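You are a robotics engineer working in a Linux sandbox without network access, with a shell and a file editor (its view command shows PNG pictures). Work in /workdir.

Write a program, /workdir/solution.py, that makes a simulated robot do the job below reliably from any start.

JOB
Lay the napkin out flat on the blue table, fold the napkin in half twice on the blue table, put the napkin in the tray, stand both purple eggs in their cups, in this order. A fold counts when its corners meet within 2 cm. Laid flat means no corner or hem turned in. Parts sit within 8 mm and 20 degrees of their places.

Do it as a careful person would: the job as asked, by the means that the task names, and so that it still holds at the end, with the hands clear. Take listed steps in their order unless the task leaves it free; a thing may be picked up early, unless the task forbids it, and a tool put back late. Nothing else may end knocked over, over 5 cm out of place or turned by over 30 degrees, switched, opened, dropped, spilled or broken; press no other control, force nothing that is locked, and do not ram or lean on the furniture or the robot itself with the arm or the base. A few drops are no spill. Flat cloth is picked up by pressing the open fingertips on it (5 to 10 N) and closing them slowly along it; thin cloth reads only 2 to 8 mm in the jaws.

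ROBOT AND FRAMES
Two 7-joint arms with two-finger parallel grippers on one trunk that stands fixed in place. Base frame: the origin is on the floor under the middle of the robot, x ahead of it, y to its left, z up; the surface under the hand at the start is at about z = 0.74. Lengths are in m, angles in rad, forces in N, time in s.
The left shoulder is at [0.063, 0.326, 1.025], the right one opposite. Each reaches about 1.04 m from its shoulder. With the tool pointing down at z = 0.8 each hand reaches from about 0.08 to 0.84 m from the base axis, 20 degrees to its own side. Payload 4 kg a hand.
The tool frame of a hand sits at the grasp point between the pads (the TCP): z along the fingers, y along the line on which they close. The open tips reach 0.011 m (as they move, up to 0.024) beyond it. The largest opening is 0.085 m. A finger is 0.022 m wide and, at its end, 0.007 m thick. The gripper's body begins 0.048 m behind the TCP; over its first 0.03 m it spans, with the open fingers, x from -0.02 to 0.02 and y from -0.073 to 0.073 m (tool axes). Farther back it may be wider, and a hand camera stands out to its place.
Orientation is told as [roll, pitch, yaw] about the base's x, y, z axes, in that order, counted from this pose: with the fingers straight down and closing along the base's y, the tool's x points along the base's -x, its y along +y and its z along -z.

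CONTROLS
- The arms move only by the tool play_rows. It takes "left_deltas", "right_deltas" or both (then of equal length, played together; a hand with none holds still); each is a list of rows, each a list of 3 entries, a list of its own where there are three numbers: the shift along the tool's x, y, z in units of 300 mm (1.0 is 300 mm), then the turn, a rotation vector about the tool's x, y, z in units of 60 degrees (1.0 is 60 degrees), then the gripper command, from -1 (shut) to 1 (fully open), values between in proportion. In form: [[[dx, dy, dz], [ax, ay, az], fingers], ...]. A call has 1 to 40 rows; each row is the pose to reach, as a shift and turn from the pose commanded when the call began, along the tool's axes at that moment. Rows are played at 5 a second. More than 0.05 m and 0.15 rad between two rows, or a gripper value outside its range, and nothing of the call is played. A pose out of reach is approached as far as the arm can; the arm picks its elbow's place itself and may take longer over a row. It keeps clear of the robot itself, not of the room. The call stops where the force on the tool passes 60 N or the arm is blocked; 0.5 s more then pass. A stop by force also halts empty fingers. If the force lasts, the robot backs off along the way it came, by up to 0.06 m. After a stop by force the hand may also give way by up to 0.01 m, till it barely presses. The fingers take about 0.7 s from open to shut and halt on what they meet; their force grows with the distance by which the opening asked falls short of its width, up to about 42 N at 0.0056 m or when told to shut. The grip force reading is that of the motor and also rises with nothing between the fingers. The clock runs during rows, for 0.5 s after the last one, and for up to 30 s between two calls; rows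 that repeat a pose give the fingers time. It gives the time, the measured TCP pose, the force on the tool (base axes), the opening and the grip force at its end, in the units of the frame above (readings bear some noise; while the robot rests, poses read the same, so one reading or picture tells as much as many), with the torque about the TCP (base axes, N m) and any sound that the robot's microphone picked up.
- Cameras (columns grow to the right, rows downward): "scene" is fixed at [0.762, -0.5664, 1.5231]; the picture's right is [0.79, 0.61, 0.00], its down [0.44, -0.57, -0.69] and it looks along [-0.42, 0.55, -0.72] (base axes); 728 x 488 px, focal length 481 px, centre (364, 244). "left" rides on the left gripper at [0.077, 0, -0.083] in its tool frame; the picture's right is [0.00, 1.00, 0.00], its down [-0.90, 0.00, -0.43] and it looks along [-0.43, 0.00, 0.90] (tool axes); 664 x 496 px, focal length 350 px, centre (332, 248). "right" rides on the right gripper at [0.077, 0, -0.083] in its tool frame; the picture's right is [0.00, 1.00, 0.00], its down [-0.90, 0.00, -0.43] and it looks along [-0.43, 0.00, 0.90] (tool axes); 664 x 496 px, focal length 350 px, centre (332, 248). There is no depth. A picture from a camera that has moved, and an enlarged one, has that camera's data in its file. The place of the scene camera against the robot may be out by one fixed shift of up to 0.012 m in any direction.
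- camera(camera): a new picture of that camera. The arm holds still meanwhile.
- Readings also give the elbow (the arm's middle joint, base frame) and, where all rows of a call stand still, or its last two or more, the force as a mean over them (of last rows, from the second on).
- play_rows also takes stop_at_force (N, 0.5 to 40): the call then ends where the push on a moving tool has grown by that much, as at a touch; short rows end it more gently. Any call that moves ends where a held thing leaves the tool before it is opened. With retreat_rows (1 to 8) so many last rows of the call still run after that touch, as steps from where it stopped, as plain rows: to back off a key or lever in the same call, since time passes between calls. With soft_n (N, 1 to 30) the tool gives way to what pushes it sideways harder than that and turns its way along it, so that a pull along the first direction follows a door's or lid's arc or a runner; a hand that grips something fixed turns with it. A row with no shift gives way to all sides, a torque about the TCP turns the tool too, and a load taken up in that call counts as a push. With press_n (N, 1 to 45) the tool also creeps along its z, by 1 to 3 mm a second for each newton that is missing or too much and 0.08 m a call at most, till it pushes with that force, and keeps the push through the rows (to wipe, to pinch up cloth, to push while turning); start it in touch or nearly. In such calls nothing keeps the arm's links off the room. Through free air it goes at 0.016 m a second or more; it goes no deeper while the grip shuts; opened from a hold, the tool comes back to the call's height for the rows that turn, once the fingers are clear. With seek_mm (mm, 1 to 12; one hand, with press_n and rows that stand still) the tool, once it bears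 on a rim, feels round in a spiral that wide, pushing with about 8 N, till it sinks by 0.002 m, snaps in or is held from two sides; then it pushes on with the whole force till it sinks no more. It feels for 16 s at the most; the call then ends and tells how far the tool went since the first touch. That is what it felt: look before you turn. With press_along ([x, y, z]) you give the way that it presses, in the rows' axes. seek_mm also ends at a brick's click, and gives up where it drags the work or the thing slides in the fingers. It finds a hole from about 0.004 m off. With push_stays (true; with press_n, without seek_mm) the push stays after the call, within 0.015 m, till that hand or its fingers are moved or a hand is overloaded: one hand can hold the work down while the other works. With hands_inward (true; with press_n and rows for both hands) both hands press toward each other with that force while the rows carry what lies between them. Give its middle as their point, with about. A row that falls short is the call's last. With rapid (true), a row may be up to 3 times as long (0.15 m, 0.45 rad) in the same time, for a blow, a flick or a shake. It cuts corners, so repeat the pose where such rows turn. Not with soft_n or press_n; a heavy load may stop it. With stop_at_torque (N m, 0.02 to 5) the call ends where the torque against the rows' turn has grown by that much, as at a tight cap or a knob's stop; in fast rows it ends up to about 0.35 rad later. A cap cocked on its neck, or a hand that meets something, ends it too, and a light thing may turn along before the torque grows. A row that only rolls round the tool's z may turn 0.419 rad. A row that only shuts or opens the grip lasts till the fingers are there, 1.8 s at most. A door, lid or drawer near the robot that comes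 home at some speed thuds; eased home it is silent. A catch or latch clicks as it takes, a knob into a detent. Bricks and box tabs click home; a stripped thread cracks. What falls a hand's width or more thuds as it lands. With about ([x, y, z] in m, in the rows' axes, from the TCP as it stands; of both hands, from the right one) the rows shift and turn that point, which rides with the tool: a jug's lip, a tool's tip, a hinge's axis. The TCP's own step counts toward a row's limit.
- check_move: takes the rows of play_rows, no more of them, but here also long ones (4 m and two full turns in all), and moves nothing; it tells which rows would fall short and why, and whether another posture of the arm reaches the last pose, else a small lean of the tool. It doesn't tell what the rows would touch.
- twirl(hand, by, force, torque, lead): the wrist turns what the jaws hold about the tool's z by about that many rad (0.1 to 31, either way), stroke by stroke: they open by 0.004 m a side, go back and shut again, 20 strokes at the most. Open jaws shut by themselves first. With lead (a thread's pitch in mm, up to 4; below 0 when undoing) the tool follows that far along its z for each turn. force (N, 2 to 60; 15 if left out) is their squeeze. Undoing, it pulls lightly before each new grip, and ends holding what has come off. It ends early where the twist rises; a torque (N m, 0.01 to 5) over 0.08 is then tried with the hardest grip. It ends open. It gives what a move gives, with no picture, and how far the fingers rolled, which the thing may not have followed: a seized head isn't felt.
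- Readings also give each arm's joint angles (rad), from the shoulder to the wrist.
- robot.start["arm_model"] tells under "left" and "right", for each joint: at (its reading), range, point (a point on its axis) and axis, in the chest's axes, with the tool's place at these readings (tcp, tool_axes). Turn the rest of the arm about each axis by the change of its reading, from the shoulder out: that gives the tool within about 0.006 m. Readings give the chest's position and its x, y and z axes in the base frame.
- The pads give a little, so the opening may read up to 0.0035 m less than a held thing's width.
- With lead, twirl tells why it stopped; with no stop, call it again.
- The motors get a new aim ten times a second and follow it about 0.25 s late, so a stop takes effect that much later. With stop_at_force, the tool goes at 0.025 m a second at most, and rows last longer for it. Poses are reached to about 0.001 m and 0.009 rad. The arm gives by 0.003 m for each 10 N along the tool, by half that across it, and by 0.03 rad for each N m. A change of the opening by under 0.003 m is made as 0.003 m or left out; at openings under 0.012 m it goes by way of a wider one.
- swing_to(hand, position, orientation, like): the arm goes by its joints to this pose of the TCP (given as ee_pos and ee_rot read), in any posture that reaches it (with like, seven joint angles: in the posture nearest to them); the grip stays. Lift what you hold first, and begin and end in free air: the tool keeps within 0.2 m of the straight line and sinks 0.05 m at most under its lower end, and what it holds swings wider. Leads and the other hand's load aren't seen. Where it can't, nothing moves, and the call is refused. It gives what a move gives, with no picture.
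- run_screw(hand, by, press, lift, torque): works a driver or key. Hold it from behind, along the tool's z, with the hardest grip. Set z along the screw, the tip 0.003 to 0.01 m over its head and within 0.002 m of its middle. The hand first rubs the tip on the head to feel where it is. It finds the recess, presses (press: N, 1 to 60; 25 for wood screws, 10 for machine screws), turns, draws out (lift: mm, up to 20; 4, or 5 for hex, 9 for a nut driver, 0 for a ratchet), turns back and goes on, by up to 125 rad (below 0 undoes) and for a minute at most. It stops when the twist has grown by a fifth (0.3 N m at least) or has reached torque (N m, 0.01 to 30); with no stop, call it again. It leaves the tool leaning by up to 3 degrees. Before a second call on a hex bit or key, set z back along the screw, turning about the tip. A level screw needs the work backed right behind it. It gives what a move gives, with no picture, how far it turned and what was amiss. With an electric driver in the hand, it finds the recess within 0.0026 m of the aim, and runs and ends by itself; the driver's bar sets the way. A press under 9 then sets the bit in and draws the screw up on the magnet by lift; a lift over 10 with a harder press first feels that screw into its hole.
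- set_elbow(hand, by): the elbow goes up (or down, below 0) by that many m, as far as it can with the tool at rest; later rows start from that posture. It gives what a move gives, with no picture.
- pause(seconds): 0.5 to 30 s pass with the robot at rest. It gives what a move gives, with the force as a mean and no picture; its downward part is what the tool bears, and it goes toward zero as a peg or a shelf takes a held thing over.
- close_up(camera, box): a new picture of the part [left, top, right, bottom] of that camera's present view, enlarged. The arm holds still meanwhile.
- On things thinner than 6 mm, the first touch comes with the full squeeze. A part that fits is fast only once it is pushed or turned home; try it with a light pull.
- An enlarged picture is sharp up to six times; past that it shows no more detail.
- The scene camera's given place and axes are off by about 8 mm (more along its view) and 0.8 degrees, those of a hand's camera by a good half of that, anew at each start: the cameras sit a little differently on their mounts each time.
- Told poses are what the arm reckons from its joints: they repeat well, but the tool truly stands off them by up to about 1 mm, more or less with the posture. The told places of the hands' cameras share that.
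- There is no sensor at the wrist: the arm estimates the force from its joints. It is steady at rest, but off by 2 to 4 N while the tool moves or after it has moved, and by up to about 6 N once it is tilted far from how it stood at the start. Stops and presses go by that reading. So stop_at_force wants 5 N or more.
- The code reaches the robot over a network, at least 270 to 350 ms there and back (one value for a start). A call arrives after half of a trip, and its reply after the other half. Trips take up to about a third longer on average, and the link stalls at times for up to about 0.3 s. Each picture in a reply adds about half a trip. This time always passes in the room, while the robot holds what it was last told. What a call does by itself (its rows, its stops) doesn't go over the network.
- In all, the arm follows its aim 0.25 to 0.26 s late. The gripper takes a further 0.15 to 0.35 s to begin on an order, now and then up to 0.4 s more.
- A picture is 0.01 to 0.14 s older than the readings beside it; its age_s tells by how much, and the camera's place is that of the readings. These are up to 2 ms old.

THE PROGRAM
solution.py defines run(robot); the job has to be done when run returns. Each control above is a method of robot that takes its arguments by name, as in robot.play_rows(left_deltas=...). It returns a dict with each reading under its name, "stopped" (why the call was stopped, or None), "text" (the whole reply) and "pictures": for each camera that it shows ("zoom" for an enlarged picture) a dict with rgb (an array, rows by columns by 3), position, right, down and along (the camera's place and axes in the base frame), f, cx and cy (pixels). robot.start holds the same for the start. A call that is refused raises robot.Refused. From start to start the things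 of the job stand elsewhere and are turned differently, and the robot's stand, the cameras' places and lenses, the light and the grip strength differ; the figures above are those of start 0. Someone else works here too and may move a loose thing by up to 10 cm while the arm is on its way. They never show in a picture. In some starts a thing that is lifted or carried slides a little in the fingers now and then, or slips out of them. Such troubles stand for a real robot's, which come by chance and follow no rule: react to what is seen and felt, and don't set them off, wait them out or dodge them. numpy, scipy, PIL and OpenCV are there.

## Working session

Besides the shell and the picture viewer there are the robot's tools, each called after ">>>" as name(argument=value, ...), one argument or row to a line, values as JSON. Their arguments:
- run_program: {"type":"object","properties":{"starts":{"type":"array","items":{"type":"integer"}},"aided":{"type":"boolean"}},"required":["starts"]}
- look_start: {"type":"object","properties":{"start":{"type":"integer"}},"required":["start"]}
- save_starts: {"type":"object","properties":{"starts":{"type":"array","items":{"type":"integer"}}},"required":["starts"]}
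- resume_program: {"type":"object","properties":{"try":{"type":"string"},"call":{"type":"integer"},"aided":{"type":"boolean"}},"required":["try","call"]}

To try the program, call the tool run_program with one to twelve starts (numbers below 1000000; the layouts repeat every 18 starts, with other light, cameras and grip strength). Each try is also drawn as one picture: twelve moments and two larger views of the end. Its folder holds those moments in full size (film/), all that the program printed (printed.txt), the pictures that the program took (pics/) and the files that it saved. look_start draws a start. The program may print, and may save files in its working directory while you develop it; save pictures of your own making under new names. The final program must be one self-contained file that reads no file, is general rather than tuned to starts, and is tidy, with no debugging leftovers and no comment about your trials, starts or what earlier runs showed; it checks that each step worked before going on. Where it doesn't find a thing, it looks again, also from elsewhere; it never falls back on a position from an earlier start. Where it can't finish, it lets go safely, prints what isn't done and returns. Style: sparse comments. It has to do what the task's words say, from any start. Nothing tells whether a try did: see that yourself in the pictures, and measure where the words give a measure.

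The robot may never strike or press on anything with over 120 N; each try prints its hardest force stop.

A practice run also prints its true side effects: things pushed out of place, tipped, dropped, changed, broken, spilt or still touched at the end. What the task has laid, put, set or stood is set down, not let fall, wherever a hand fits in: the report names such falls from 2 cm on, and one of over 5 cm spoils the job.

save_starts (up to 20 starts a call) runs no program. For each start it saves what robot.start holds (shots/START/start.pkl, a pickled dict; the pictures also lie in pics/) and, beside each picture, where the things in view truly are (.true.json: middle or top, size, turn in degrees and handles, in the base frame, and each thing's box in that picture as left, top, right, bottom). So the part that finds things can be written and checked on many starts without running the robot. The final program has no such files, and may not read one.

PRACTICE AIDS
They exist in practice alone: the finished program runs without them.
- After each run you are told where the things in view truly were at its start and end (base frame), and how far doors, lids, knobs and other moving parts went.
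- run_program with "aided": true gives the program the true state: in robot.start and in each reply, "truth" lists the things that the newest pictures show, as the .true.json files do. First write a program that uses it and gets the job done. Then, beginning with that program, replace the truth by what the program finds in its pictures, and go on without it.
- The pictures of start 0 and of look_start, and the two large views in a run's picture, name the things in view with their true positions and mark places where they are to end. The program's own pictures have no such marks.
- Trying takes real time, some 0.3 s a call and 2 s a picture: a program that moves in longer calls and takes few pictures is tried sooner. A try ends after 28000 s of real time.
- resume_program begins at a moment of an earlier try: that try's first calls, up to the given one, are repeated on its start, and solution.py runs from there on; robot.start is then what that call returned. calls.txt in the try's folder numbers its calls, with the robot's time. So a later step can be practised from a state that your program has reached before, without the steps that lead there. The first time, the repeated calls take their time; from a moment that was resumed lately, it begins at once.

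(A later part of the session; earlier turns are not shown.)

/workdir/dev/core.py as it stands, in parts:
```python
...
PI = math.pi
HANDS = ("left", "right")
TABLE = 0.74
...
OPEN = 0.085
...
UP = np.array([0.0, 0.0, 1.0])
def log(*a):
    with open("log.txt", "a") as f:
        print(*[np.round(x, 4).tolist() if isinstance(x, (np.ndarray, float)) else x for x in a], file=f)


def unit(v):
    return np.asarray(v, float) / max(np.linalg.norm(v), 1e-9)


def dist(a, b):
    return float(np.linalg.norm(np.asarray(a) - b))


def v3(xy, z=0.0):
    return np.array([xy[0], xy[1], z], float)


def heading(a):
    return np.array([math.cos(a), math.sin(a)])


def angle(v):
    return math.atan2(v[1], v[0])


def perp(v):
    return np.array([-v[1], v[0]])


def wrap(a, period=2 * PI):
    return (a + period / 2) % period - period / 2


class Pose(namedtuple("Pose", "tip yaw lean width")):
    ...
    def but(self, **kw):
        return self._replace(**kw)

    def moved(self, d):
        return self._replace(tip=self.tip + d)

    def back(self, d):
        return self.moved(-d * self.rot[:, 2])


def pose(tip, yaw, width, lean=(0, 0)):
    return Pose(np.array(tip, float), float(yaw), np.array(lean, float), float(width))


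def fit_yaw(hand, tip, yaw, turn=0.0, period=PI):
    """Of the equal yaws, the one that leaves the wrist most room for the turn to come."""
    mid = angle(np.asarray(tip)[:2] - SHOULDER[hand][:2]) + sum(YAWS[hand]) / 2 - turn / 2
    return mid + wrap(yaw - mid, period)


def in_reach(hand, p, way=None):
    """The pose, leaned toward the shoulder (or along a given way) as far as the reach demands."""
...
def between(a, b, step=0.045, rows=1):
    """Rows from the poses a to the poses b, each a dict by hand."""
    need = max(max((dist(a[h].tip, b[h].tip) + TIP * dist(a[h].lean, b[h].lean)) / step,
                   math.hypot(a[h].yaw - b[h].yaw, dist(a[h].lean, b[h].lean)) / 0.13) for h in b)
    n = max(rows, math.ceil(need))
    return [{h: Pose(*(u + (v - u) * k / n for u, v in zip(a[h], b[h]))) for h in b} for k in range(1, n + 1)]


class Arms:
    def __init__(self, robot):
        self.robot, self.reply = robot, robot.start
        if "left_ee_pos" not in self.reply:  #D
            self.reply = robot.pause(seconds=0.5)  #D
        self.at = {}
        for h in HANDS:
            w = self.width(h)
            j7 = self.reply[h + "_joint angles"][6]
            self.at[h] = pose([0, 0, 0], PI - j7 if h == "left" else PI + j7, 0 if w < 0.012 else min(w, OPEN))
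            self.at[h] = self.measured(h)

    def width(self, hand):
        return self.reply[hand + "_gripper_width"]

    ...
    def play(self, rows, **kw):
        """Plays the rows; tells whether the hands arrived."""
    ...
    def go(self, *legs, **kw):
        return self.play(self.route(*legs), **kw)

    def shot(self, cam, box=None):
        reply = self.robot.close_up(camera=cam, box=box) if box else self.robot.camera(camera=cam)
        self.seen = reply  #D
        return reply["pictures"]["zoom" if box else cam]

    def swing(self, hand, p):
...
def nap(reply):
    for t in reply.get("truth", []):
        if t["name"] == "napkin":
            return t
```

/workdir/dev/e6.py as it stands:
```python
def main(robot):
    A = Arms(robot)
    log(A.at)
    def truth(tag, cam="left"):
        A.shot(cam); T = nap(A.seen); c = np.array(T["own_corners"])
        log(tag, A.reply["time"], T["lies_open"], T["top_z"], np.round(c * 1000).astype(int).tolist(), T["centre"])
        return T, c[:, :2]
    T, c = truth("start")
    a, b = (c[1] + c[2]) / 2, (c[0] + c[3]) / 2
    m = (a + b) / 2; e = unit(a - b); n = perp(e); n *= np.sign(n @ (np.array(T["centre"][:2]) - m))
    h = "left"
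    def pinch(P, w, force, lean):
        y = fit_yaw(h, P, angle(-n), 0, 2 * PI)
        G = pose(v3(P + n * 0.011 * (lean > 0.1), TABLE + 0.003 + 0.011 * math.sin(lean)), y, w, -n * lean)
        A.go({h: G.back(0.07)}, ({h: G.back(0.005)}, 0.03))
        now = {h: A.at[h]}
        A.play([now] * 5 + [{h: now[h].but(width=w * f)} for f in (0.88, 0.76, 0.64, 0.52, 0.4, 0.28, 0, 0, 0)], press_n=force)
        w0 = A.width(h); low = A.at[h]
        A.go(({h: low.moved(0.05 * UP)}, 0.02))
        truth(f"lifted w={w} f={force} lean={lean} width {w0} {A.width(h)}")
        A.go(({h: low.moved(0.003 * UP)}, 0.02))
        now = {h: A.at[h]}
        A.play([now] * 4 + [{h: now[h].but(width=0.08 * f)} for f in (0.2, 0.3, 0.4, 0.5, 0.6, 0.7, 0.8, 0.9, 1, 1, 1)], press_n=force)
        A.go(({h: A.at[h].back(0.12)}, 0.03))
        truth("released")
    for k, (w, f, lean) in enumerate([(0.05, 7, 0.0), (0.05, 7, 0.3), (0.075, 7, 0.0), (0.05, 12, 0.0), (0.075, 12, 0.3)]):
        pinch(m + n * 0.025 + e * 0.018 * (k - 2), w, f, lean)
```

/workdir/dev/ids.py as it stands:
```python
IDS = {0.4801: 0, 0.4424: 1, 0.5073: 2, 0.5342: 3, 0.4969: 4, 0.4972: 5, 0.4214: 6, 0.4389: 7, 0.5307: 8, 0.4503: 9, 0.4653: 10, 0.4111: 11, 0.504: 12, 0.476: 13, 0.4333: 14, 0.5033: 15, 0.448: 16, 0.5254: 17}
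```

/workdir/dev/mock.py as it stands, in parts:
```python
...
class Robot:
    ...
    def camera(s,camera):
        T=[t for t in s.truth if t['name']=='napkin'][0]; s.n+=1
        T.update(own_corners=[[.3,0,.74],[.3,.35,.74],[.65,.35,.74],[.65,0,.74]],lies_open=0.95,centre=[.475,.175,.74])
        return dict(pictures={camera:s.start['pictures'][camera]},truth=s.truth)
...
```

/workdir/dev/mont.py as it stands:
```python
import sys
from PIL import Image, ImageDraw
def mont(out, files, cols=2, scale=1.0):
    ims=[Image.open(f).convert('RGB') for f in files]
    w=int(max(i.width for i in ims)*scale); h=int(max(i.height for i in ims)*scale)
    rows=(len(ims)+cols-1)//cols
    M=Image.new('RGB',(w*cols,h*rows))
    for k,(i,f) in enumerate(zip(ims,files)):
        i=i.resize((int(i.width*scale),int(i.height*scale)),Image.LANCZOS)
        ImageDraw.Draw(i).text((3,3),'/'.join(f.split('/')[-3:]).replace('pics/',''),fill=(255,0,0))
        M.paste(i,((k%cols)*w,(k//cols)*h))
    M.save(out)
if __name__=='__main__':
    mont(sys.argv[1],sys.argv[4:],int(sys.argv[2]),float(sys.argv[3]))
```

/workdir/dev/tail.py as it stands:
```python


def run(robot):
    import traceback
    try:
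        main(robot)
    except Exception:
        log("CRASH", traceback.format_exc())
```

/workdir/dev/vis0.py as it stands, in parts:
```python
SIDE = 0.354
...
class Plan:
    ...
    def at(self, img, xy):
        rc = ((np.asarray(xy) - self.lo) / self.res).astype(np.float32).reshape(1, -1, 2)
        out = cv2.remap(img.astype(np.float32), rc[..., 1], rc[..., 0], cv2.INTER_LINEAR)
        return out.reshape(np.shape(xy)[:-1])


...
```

```bash
cd /workdir; cat runs/007_start0/calls.txt | tr '\n' ';'; echo; cut -c1-250 runs/008_start0/log.txt | tail -16; ls runs/008_start0/pics | grep png | tr '\n' ' '
```

```text
1 8.7 s swing_to;2 17.3 s swing_to;3 21.1 s play_rows;4 26.0 s play_rows;5 30.3 s play_rows;6 35.5 s play_rows;7 37.8 s play_rows;8 39.2 s play_rows;9 42.8 s play_rows;10 43.2 s camera;11 47.6 s play_rows;12 57.6 s play_rows;13 59.9 s play_rows;14 61.5 s play_rows;15 64.2 s play_rows;16 64.5 s camera;17 68.8 s play_rows;18 78.6 s play_rows;19 83.5 s play_rows;20 83.8 s camera;21 88.3 s play_rows;22 88.6 s camera;23 90.7 s play_rows;24 92.3 s play_rows;25 95.1 s play_rows;26 95.5 s camera;27 100.9 s play_rows;28 111.2 s play_rows;29 115.3 s play_rows;30 115.6 s camera;31 119.9 s play_rows;32 120.2 s camera;33 122.9 s play_rows;34 124.3 s play_rows;35 128.7 s play_rows;36 129.1 s camera;
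{'left': Pose(tip=array([0.35719439, 0.17128136, 1.11650619]), yaw=3.1476641574080726, lean=array([-0.34401165,  0.00079208]), width=0.0848), 'right': Pose(tip=array([ 0.41935962, -0.22981922,  0.9976015 ]), yaw=4.709160306919168, lean=array([0.01001
start 128.7 0.25 0.767 [[393, 162, 741], [403, 172, 741], [396, 171, 743], [423, 176, 741]] [0.489, 0.093, 0.744]
lifted w=0.05 f=7 lean=0.0 width 0.0038 0.0035 144.4 0.24 0.816 [[400, 159, 741], [421, 161, 779], [416, 161, 785], [421, 174, 741]] [0.476, 0.099, 0.753]
released 152.5 0.26 0.759 [[392, 165, 741], [410, 174, 741], [385, 180, 741], [418, 178, 741]] [0.478, 0.099, 0.744]
lifted w=0.05 f=7 lean=0.3 width 0.0035 0.0032 161.4 0.23 0.821 [[417, 158, 794], [421, 167, 816], [417, 174, 793], [395, 182, 741]] [0.456, 0.108, 0.758]
released 169.6 0.25 0.767 [[413, 160, 741], [402, 173, 753], [403, 178, 741], [413, 184, 741]] [0.469, 0.101, 0.745]
lifted w=0.075 f=7 lean=0.0 width 0.0045 0.0038 183.2 0.22 0.812 [[400, 167, 790], [398, 179, 804], [388, 177, 791], [378, 191, 741]] [0.435, 0.112, 0.757]
released 192.7 0.25 0.765 [[383, 178, 741], [397, 187, 746], [381, 189, 742], [406, 194, 741]] [0.453, 0.106, 0.745]
lifted w=0.05 f=12 lean=0.0 width 0.0032 0.0016 206.1 0.25 0.81 [[364, 183, 741], [385, 193, 741], [379, 185, 801], [393, 199, 741]] [0.442, 0.111, 0.746]
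released 214.2 0.26 0.76 [[395, 178, 741], [418, 185, 741], [403, 188, 741], [424, 190, 741]] [0.466, 0.098, 0.744]
lifted w=0.075 f=12 lean=0.3 width 0.0048 0.0016 229.0 0.25 0.797 [[356, 179, 741], [381, 196, 741], [373, 186, 796], [388, 199, 741]] [0.437, 0.111, 0.745]
released 238.5 0.26 0.76 [[383, 174, 741], [411, 186, 741], [374, 185, 750], [416, 191, 741]] [0.461, 0.1, 0.744]
051_left.png 056_left.png 061_left.png 066_left.png 071_left.png 076_left.png 081_left.png 086_left.png 090_left.png 096_left.png 100_left.png 
```

```bash
cd /workdir; python - <<'E'
s=open('dev/e6.py').read()
i=s.index("    for k, (w, f, lean)")
s=s[:i]+'''    def drag(P, d, force):
        G = pose(v3(P, TABLE + 0.004), fit_yaw(h, P, angle(-n), 0, 2 * PI), 0)
        A.go({h: G.back(0.05)}, ({h: G.back(0.004)}, 0.03))
        now = A.at[h]
        A.play([{h: now}] * 5 + [{h: now.moved(v3(d) * t)} for t in (0.25, 0.5, 0.75, 1, 1)], press_n=force)
        z = A.at[h].tip[2]
        A.go(({h: A.at[h].back(0.10)}, 0.03))
        truth(f"drag {np.round(d, 3)} f={force} z={z:.4f}")
    drag(m + n * 0.04, n * 0.012, 5)
    drag(m + n * 0.04, -n * 0.012, 10)
    for k, (w, f, lean) in enumerate([(0.05, 7, 0.0), (0.075, 5, 0.0), (0.06, 7, 0.3)]):
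        pinch(m + n * 0.025 + e * 0.018 * (k - 1), w, f, lean)
'''
open('dev/e6.py','w').write(s)
E
cd dev; cat core.py vis0.py e6.py tail.py > ../solution.py
```

```text
(no output)
```

>>> resume_program(
  try="007_start0",
  call=26,
  aided=true,
)

```text
start 0: the program ran to its end; ended at 179 s after 33 calls; force stops 0; side effects: none; picture: runs/009_start0/film.png
truly, at the start (base frame, m): napkin middle [0.569, 0.157, 0.756], its own corners [[0.532, 0.149, 0.741], [0.465, 0.186, 0.754], [0.565, 0.277, 0.741], [0.7, 0.075, 0.741]], 31% lying open; blue table top [0.597, 0.298, 0.74], turned 90.0 degrees; breakfast tray top [0.452, -0.18, 0.745], turned -90.0 degrees; purple egg middle [0.382, -0.395, 0.775], turned 90.0 degrees; purple egg middle [0.45, -0.395, 0.775], turned 90.0 degrees; tray middle [0.452, -0.18, 0.75], turned -90.0 degrees; double egg cup middle [0.575, -0.18, 0.76], turned 90.0 degrees; drying stand middle [0.416, -0.395, 0.747], turned 180.0 degrees; green iced cake middle [0.417, 0.5, 0.752], turned -175.0 degrees
truly, at the end (base frame, m): napkin middle [0.487, 0.167, 0.748], its own corners [[0.614, 0.217, 0.741], [0.45, 0.285, 0.741], [0.413, 0.304, 0.741], [0.637, 0.153, 0.741]], 36% lying open; blue table top [0.597, 0.298, 0.74], turned 90.0 degrees; breakfast tray top [0.452, -0.18, 0.745], turned -90.0 degrees; purple egg middle [0.382, -0.395, 0.775], turned 90.0 degrees; purple egg middle [0.45, -0.395, 0.775], turned 90.0 degrees; tray middle [0.452, -0.18, 0.75], turned -90.0 degrees; double egg cup middle [0.575, -0.18, 0.76], turned 90.0 degrees; drying stand middle [0.416, -0.395, 0.747], turned 180.0 degrees; pink cake box right back ear middle [0.538, 0.592, 0.741], turned to 0.0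 degrees (shut 90.0, open 0.0); pink cake box right side middle [0.45, 0.592, 0.741], turned to 0.0 degrees (shut 90.0, open 0.0); pink cake box right lid wing middle [0.624, 0.602, 0.741], turned to 0.0 degrees (shut 90.0, open 0.0); pink cake box right front ear middle [0.36, 0.592, 0.741], turned to -0.0 degrees (shut 90.0, open 0.0)
truly, parts that move: pink cake box right back ear turns from 90 (shut) to 0 (open) degrees: 0 at the start, 0 to 0 on the way, 0 at the end; pink cake box right lid wing turns from 90 (shut) to 0 (open) degrees: 0 at the start, 0 to 0 on the way, 0 at the end; pink cake box right side turns from 90 (shut) to 0 (open) degrees: 0 at the start, 0 to 0 on the way, 0 at the end; pink cake box right front ear turns from 90 (shut) to 0 (open) degrees: -0 at the start, -0 to -0 on the way, -0 at the end; pink cake box lid turns from 90 (shut) to 0 (open) degrees: -0 at the start, -0 to -0 on the way, -0 at the end; pink cake box back wall turns from 90 (shut) to 0 (open) degrees: -0 at the start, -0 to -0 on the way, -0 at the end; pink cake box lid flap turns from 90 (shut) to 0 (open) degrees: 0 at the start, 0 to 0 on the way, 0 at the end; pink cake box wall top turns from 90 (shut) to 0 (open) degrees: -0 at the start, -0 to -0 on the way, -0 at the end
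```

```bash
cd /workdir; cut -c1-250 runs/009_start0/log.txt | tail -n +2; python dev/mont.py w/m.png 3 0.7 $(ls runs/009_start0/pics/*left.png | tail -9)
```

```text
start 95.5 0.51 0.753 [[673, 113, 741], [375, 297, 745], [373, 308, 749], [665, 117, 742]] [0.48, 0.142, 0.742]
drag [-0.006 -0.01 ] f=5 z=0.7413 105.5 0.51 0.752 [[670, 114, 741], [377, 295, 745], [375, 306, 749], [662, 118, 742]] [0.478, 0.139, 0.742]
drag [0.006 0.01 ] f=10 z=0.7412 112.2 0.51 0.753 [[675, 114, 741], [377, 299, 744], [375, 310, 747], [667, 118, 742]] [0.482, 0.144, 0.742]
lifted w=0.05 f=7 lean=0.0 width 0.0029 0.0029 121.3 0.43 0.804 [[653, 152, 741], [415, 298, 744], [415, 308, 746], [644, 154, 742]] [0.488, 0.152, 0.753]
released 129.5 0.44 0.77 [[650, 162, 741], [397, 302, 741], [401, 311, 745], [656, 131, 741]] [0.486, 0.155, 0.744]
lifted w=0.075 f=5 lean=0.0 width 0.0058 0.0058 139.6 0.35 0.823 [[622, 200, 741], [425, 291, 745], [448, 298, 746], [631, 171, 741]] [0.489, 0.163, 0.761]
released 149.1 0.4 0.773 [[629, 194, 741], [403, 294, 741], [413, 306, 744], [646, 140, 741]] [0.486, 0.162, 0.746]
lifted w=0.06 f=7 lean=0.3 width 0.0038 0.0038 168.0 0.29 0.828 [[581, 244, 741], [459, 281, 741], [467, 293, 741], [613, 193, 741]] [0.483, 0.172, 0.765]
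released 177.8 0.36 0.781 [[614, 217, 741], [450, 285, 741], [413, 304, 741], [637, 153, 741]] [0.487, 0.167, 0.748]
```

View /workdir/w/m.png

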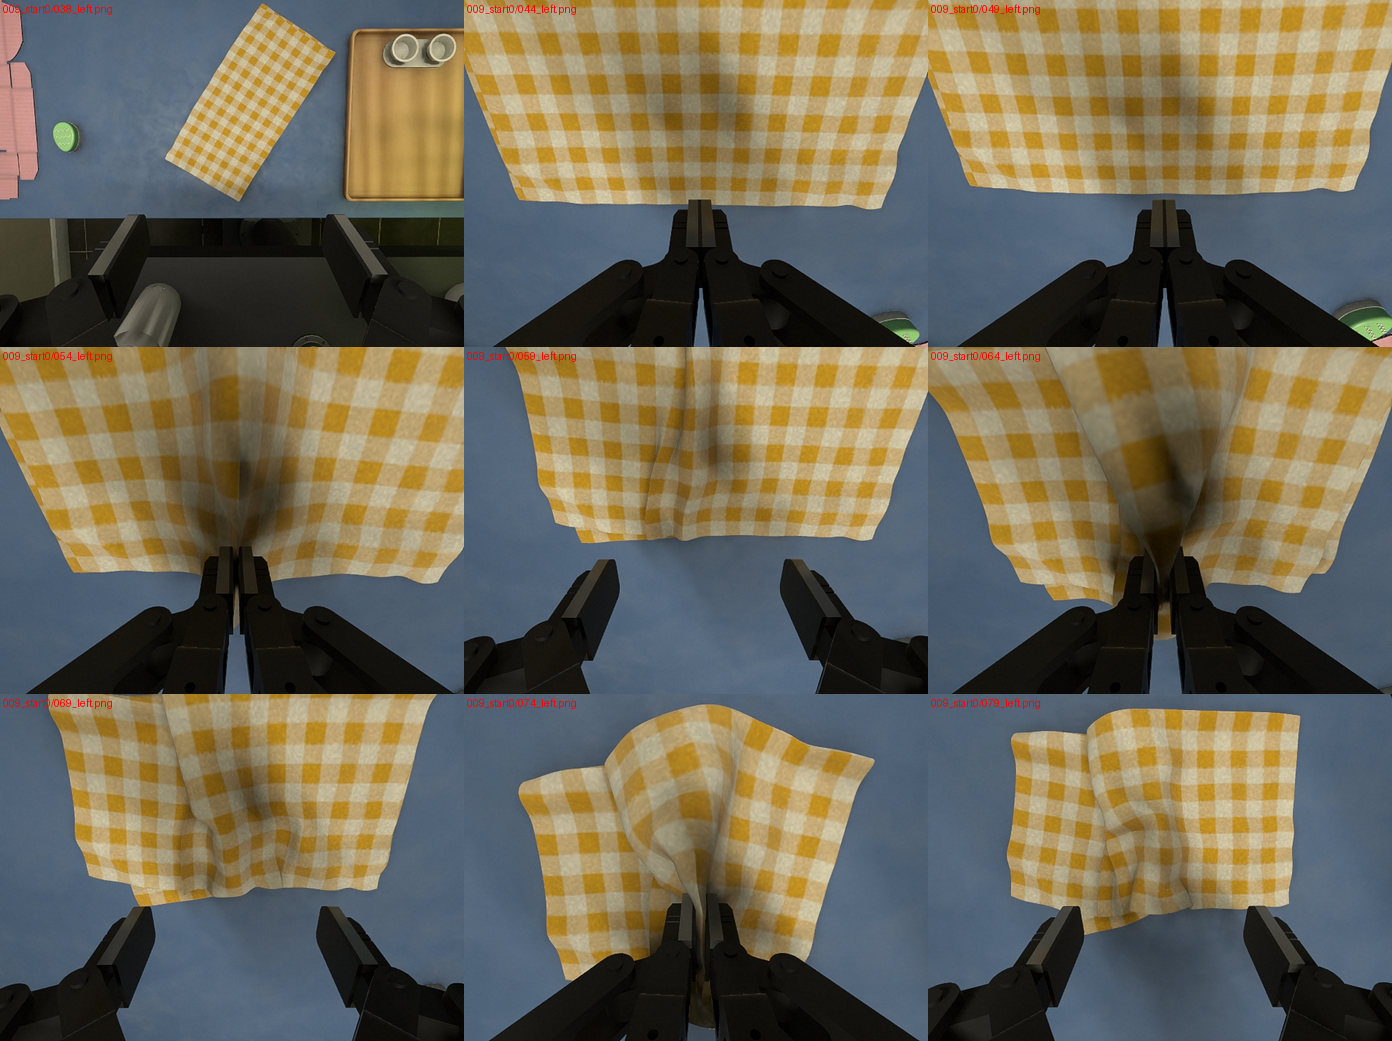

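```bash
cd /workdir; cat > dev/e7.py <<'E'
STARTS = [0, 1, 2, 3, 4, 5, 6, 7, 10, 12, 14, 16]


def main(robot):
    sid = IDS[min(IDS, key=lambda k: abs(k - robot.start["left_ee_pos"][0]))]
    order = STARTS.index(sid)
    A = Arms(robot)
    tray = [t for t in robot.start["truth"] if t["name"] == "breakfast tray"][0]["top"]
    xn, y0 = tray[0] - 0.195 + 0.06, tray[1] + 0.37
    S = {"left": 1, "right": -1}

    def look(tag, y=y0):
        up = {h: in_reach(h, A.at[h].but(tip=v3(A.at[h].tip, max(A.at[h].tip[2], 0.86)))) for h in HANDS}
        A.go(up, {"left": pose([xn + 0.04, y, 1.12], PI, OPEN, (-0.35, 0)), "right": pose([0.42, y - 0.40, 1.0], A.at["right"].yaw, 0.04)})
        A.shot("left"); T = nap(A.seen); c = np.array(T["own_corners"])
        log(tag, A.reply["time"], T["lies_open"], "top", T["top_z"], [round(dist(c[i], c[j]) * 1000) for i, j in ((0, 1), (1, 2), (2, 3), (3, 0), (0, 2), (1, 3))], T["centre"])
        return T, c[:, :2]

    def pinch(G, force=7, shift=None):
        G = {h: in_reach(h, G[h], heading(G[h].yaw)) for h in G}
        G = {h: g.moved(v3(-0.008 * unit(g.lean) * min(1, np.linalg.norm(g.lean) / 0.15), 0.011 * math.sin(np.linalg.norm(g.lean)))) for h, g in G.items()}
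        A.go({h: G[h].back(0.09) for h in G}, ({h: G[h].back(0.005) for h in G}, 0.03))
        now = dict(A.at)
        sh = v3((0, 0) if shift is None else shift)
        rows = [now] * 5 + [{h: now[h].but(width=now[h].width * f).moved(sh * (1 - f)) for h in G} for f in (0.87, 0.74, 0.61, 0.48, 0.35, 0, 0, 0)]
        A.play(rows, press_n=force)
        log("  pinch", [(round(float(A.at[h].tip[2]), 4), np.round(A.at[h].lean, 2).tolist(), round(A.at[h].yaw, 2), A.width(h)) for h in HANDS])
        return {h: A.at[h] for h in G}

    def held(mid, way, half, z, yaws, lean=(0, 0)):
        s = perp(heading(way))
        return {h: in_reach(h, pose(v3(mid + S[h] * s * half, z), yaws[h], 0, S[h] * s * lean[h == "right"])) for h in HANDS}

    def let_go(w):
        now = dict(A.at)
        A.play([{h: now[h].but(width=w) for h in HANDS}] * 2)
        A.go(({h: A.at[h].back(0.06) for h in HANDS}, 0.02))

    A.swing("right", pose([0.45, -0.28, 1.02], PI, OPEN))
    A.swing("left", pose([0.45, 0.22, 1.02], PI, OPEN))
    T = nap(robot.start); c = np.array(T["own_corners"])[:, :2]
    sgn = -1
    for cyc in range(4):
        sgn, ks = (-1, (1, 0)) if cyc and T["lies_open"] > 0.7 and sgn == 1 else (1, (2, 3))
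        diag = sgn == 1 or order % 3 == 2
        a = 0.028 if cyc == 0 else (0.035, 0.05)[order % 2] + 0.01 * diag
        back = 0.025 * ((order // 2 + cyc // 2) % 2)
        more = 0.04 * ((order // 4 + cyc) % 2)
        G, Y, out = {}, {}, {}
        for i, (h, k) in enumerate(zip(HANDS, ks)):
            inw = unit(np.array(T["centre"][:2]) - c[k])
            if diag:
                P, d, dfin = c[k] + a * inw, inw, unit([-sgn, -S[h]])
            else:
                e = unit(c[ks[1 - i]] - c[k]); d = perp(e) * np.sign(perp(e) @ inw); dfin = np.array([-sgn, 0])
                P = c[k] + a * d + 0.02 * e
            turn = wrap(angle(dfin) - angle(d))
            y = fit_yaw(h, P, angle(d) - PI / 2, turn)
            G[h], Y[h], out[h] = pose(v3(P, TABLE + 0.001), y, 0.042 if cyc == 0 else 0.05), y + turn, v3(-dfin)
        pinch(G)
        if min(A.width(h) for h in HANDS) > 0.0008:
            half = SIDE / 2 - (a * 0.71 + 0.015 if diag else 0.025)
            xin = a * 0.71 + 0.015 if diag else a + 0.01
            xe = xn + SIDE - xin if sgn > 0 else xn + xin
            xs = xe - sgn * 0.35
            at = lambda x, z: held(np.array([x, y0]), 0, half, z, Y)
            A.go({h: in_reach(h, A.at[h].moved(0.05 * UP)) for h in HANDS}, (at(xs + sgn * 0.08, 1.11), 0.04), (at(xs, 1.085), 0.03))
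            end = at(xe, 0.745)
            end = {h: in_reach(h, pose(end[h].tip - out[h] * back, Y[h], 0), heading(Y[h])) for h in HANDS}
            end = {h: p.moved(UP * 0.011 * math.sin(np.linalg.norm(p.lean))) for h, p in end.items()}
            A.go((at(xe - sgn * 0.02, 0.79), 0.025), ({h: end[h].moved(out[h] * back + 0.033 * UP) for h in HANDS}, 0.02), (end, 0.012))
            log("  held", [A.width(h) for h in HANDS])
            now = dict(A.at)
            rows = [now] * 4 + [{h: now[h].but(width=OPEN * f).moved(out[h] * 0.042 * f) for h in HANDS} for f in np.linspace(0.15, 1, 9)]
            rows += between(rows[-1], {h: rows[-1][h].moved(out[h] * more) for h in HANDS}, 0.008) + []
            A.play(rows + rows[-1:], press_n=6)
            A.go(({h: A.at[h].back(0.06) for h in HANDS}, 0.03))
        else:
            let_go(0.05)
        T, c = look(f"flat{cyc} sgn={sgn} diag={diag} a={a:.3f} back={back} more={more}")
        if cyc and T["lies_open"] > 0.93 and min(dist(c[i], c[i - 1]) for i in range(4)) > 0.338:
            break
    if T["lies_open"] < 0.85:
        return

    def carry(G, length, mid, way, lean, floor=TABLE, inset=0.0, top=None):
        s = unit((G["left"].tip - G["right"].tip)[:2])
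        turn = wrap(angle(perp(heading(way))) - angle(s), PI)
        half = dist(G["left"].tip, G["right"].tip) / 2 - 0.001
        m0 = (G["left"].tip + G["right"].tip)[:2] / 2
        fwd = heading(way); w0 = angle(s) - PI / 2
        at = lambda m, t, z: held(m, w0 + turn * t, half, z, {h: G[h].yaw + turn * t for h in HANDS}, lean)
        top = top or floor + length + 0.01
        start = mid - fwd * (length + inset)
        A.go((at(m0, 0, top), 0.025), *[(at(m0 + (start - m0) * t, t, top), 0.025) for t in (0.25, 0.5, 0.75, 1)])
        log("  hang", [A.width(h) for h in HANDS])
        A.shot("left")
        A.go((at(start, 1, floor + length + 0.01), 0.02), (at(mid - fwd * 0.03, 1, floor + 0.025), 0.018), (at(mid, 1, floor + 0.01), 0.012))
        let_go(0.025)

    rot = 1.0
    centre = np.array([xn + 0.17, y0 - 0.02])
    e = {"left": (c[1] + c[2]) / 2, "right": (c[0] + c[3]) / 2}
    s = unit(e["left"] - e["right"])
    G = pinch({h: pose(v3(e[h] - S[h] * s * 0.018, TABLE + 0.001), fit_yaw(h, e[h], angle(S[h] * s), 0, 2 * PI), 0.05) for h in HANDS})
    if min(A.width(h) for h in HANDS) < 0.0008:
        return
    carry(G, SIDE / 2, centre - heading(rot) * SIDE / 4, rot + PI, (0, 0), inset=0.02)
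    T, c = look("fold1")
    a, b = (c[1] + c[2]) / 2, (c[0] + c[3]) / 2
    m = (a + b) / 2; n = perp(unit(a - b)); n *= np.sign(n @ (np.array(T["centre"][:2]) - m))
    P = {"left": m + n * 0.025, "right": m + n * (SIDE / 2 - 0.016)}
    lean = (0.1, 0.32)
    G = pinch({h: pose(v3(P[h], TABLE + 0.001), fit_yaw(h, P[h], angle(n), 0, 2 * PI), (0.05, 0.065)[order % 2], -S[h] * n * lean[h == "right"]) for h in HANDS})
    if min(A.width(h) for h in HANDS) < 0.0008:
        return
    carry(G, SIDE / 2, np.array([xn + 0.08, y0 - 0.1]), PI, lean, inset=0.02)
    T, c = look("fold2")
    cen = np.array(T["centre"][:2])
    xc = c[:, 0].mean() - 0.172
    P = {h: np.array([xc + 0.01 + 0.005 * (order % 3), cen[1] + S[h] * 0.068]) for h in HANDS}
    G = pinch({h: pose(v3(P[h], TABLE + 0.001), 1.5 * PI, 0.06, (0, S[h] * lean[h == "right"])) for h in HANDS}, shift=np.array([0.03, 0]) * (order // 3 % 2))
    if min(A.width(h) for h in HANDS) < 0.0008:
        return
    carry(G, SIDE / 2 - 0.02, np.array([tray[0] - 0.075, tray[1]]), PI, lean, 0.745, top=0.96)
    T, c = look(f"tray at {order % 3} shift={order // 3 % 2} goal {tray}", tray[1] + 0.1)
E
cd dev; cat core.py ids.py vis0.py e7.py tail.py > ../solution.py; python mock.py 0 1500; python mock.py 3 500
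```

```text
swing right 0.0 [-0.559, 0.579, -1.253, 1.487, 0.55, 1.47, 2.44] None
swing left 0.0 [2.461, -0.798, 1.459, 1.518, 0.799, 1.686, 2.21] None
  pinch [(0.746, [0.0, -0.0], 3.17, 0.002), (0.7475, [-0.07, -0.12], 4.15, 0.002)]
  held [0.002, 0.002]
flat0 sgn=1 diag=True a=0.028 back=0.0 more=0.0 25.7 0.95 top 0.798 [350, 350, 350, 350, 495, 495] [0.475, 0.175, 0.74]
  pinch [(0.746, [0.0, 0.0], 1.57, 0.002), (0.746, [-0.0, -0.0], 4.71, 0.002)]
  held [0.002, 0.002]
flat1 sgn=-1 diag=False a=0.035 back=0.0 more=0.04 53.4 0.95 top 0.798 [350, 350, 350, 350, 495, 495] [0.475, 0.175, 0.74]
  pinch [(0.746, [0.0, 0.0], 1.57, 0.002), (0.746, [-0.0, -0.0], 4.71, 0.002)]
  hang [0.002, 0.002]
fold1 76.1 0.95 top 0.798 [350, 350, 350, 350, 495, 495] [0.475, 0.175, 0.74]
  pinch [(0.746, [-0.0, 0.0], 3.14, 0.002), (0.746, [-0.0, -0.0], 3.14, 0.002)]
  hang [0.002, 0.002]
fold2 102.7 0.95 top 0.798 [350, 350, 350, 350, 495, 495] [0.475, 0.175, 0.74]
  pinch [(0.7471, [-0.0, 0.1], 4.71, 0.002), (0.7492, [-0.0, -0.32], 4.71, 0.002)]
  hang [0.002, 0.002]
tray at 0 shift=0 goal [0.452, -0.18, 0.745] 128.2 0.95 top 0.798 [350, 350, 350, 350, 495, 495] [0.475, 0.175, 0.74]

ng [0.002, 0.002]
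fold1 77.7 0.95 top 0.794 [350, 350, 350, 350, 495, 495] [0.475, 0.175, 0.74]
  pinch [(0.746, [-0.0, 0.0], 3.14, 0.002), (0.746, [-0.0, -0.0], 3.14, 0.002)]
  hang [0.002, 0.002]
fold2 104.5 0.95 top 0.794 [350, 350, 350, 350, 495, 495] [0.475, 0.175, 0.74]
  pinch [(0.7471, [-0.0, 0.1], 4.71, 0.002), (0.7492, [-0.0, -0.32], 4.71, 0.002)]
  hang [0.002, 0.002]
tray at 0 shift=1 goal [0.552, -0.13, 0.745] 130.0 0.95 top 0.794 [350, 350, 350, 350, 495, 495] [0.475, 0.175, 0.74]
```

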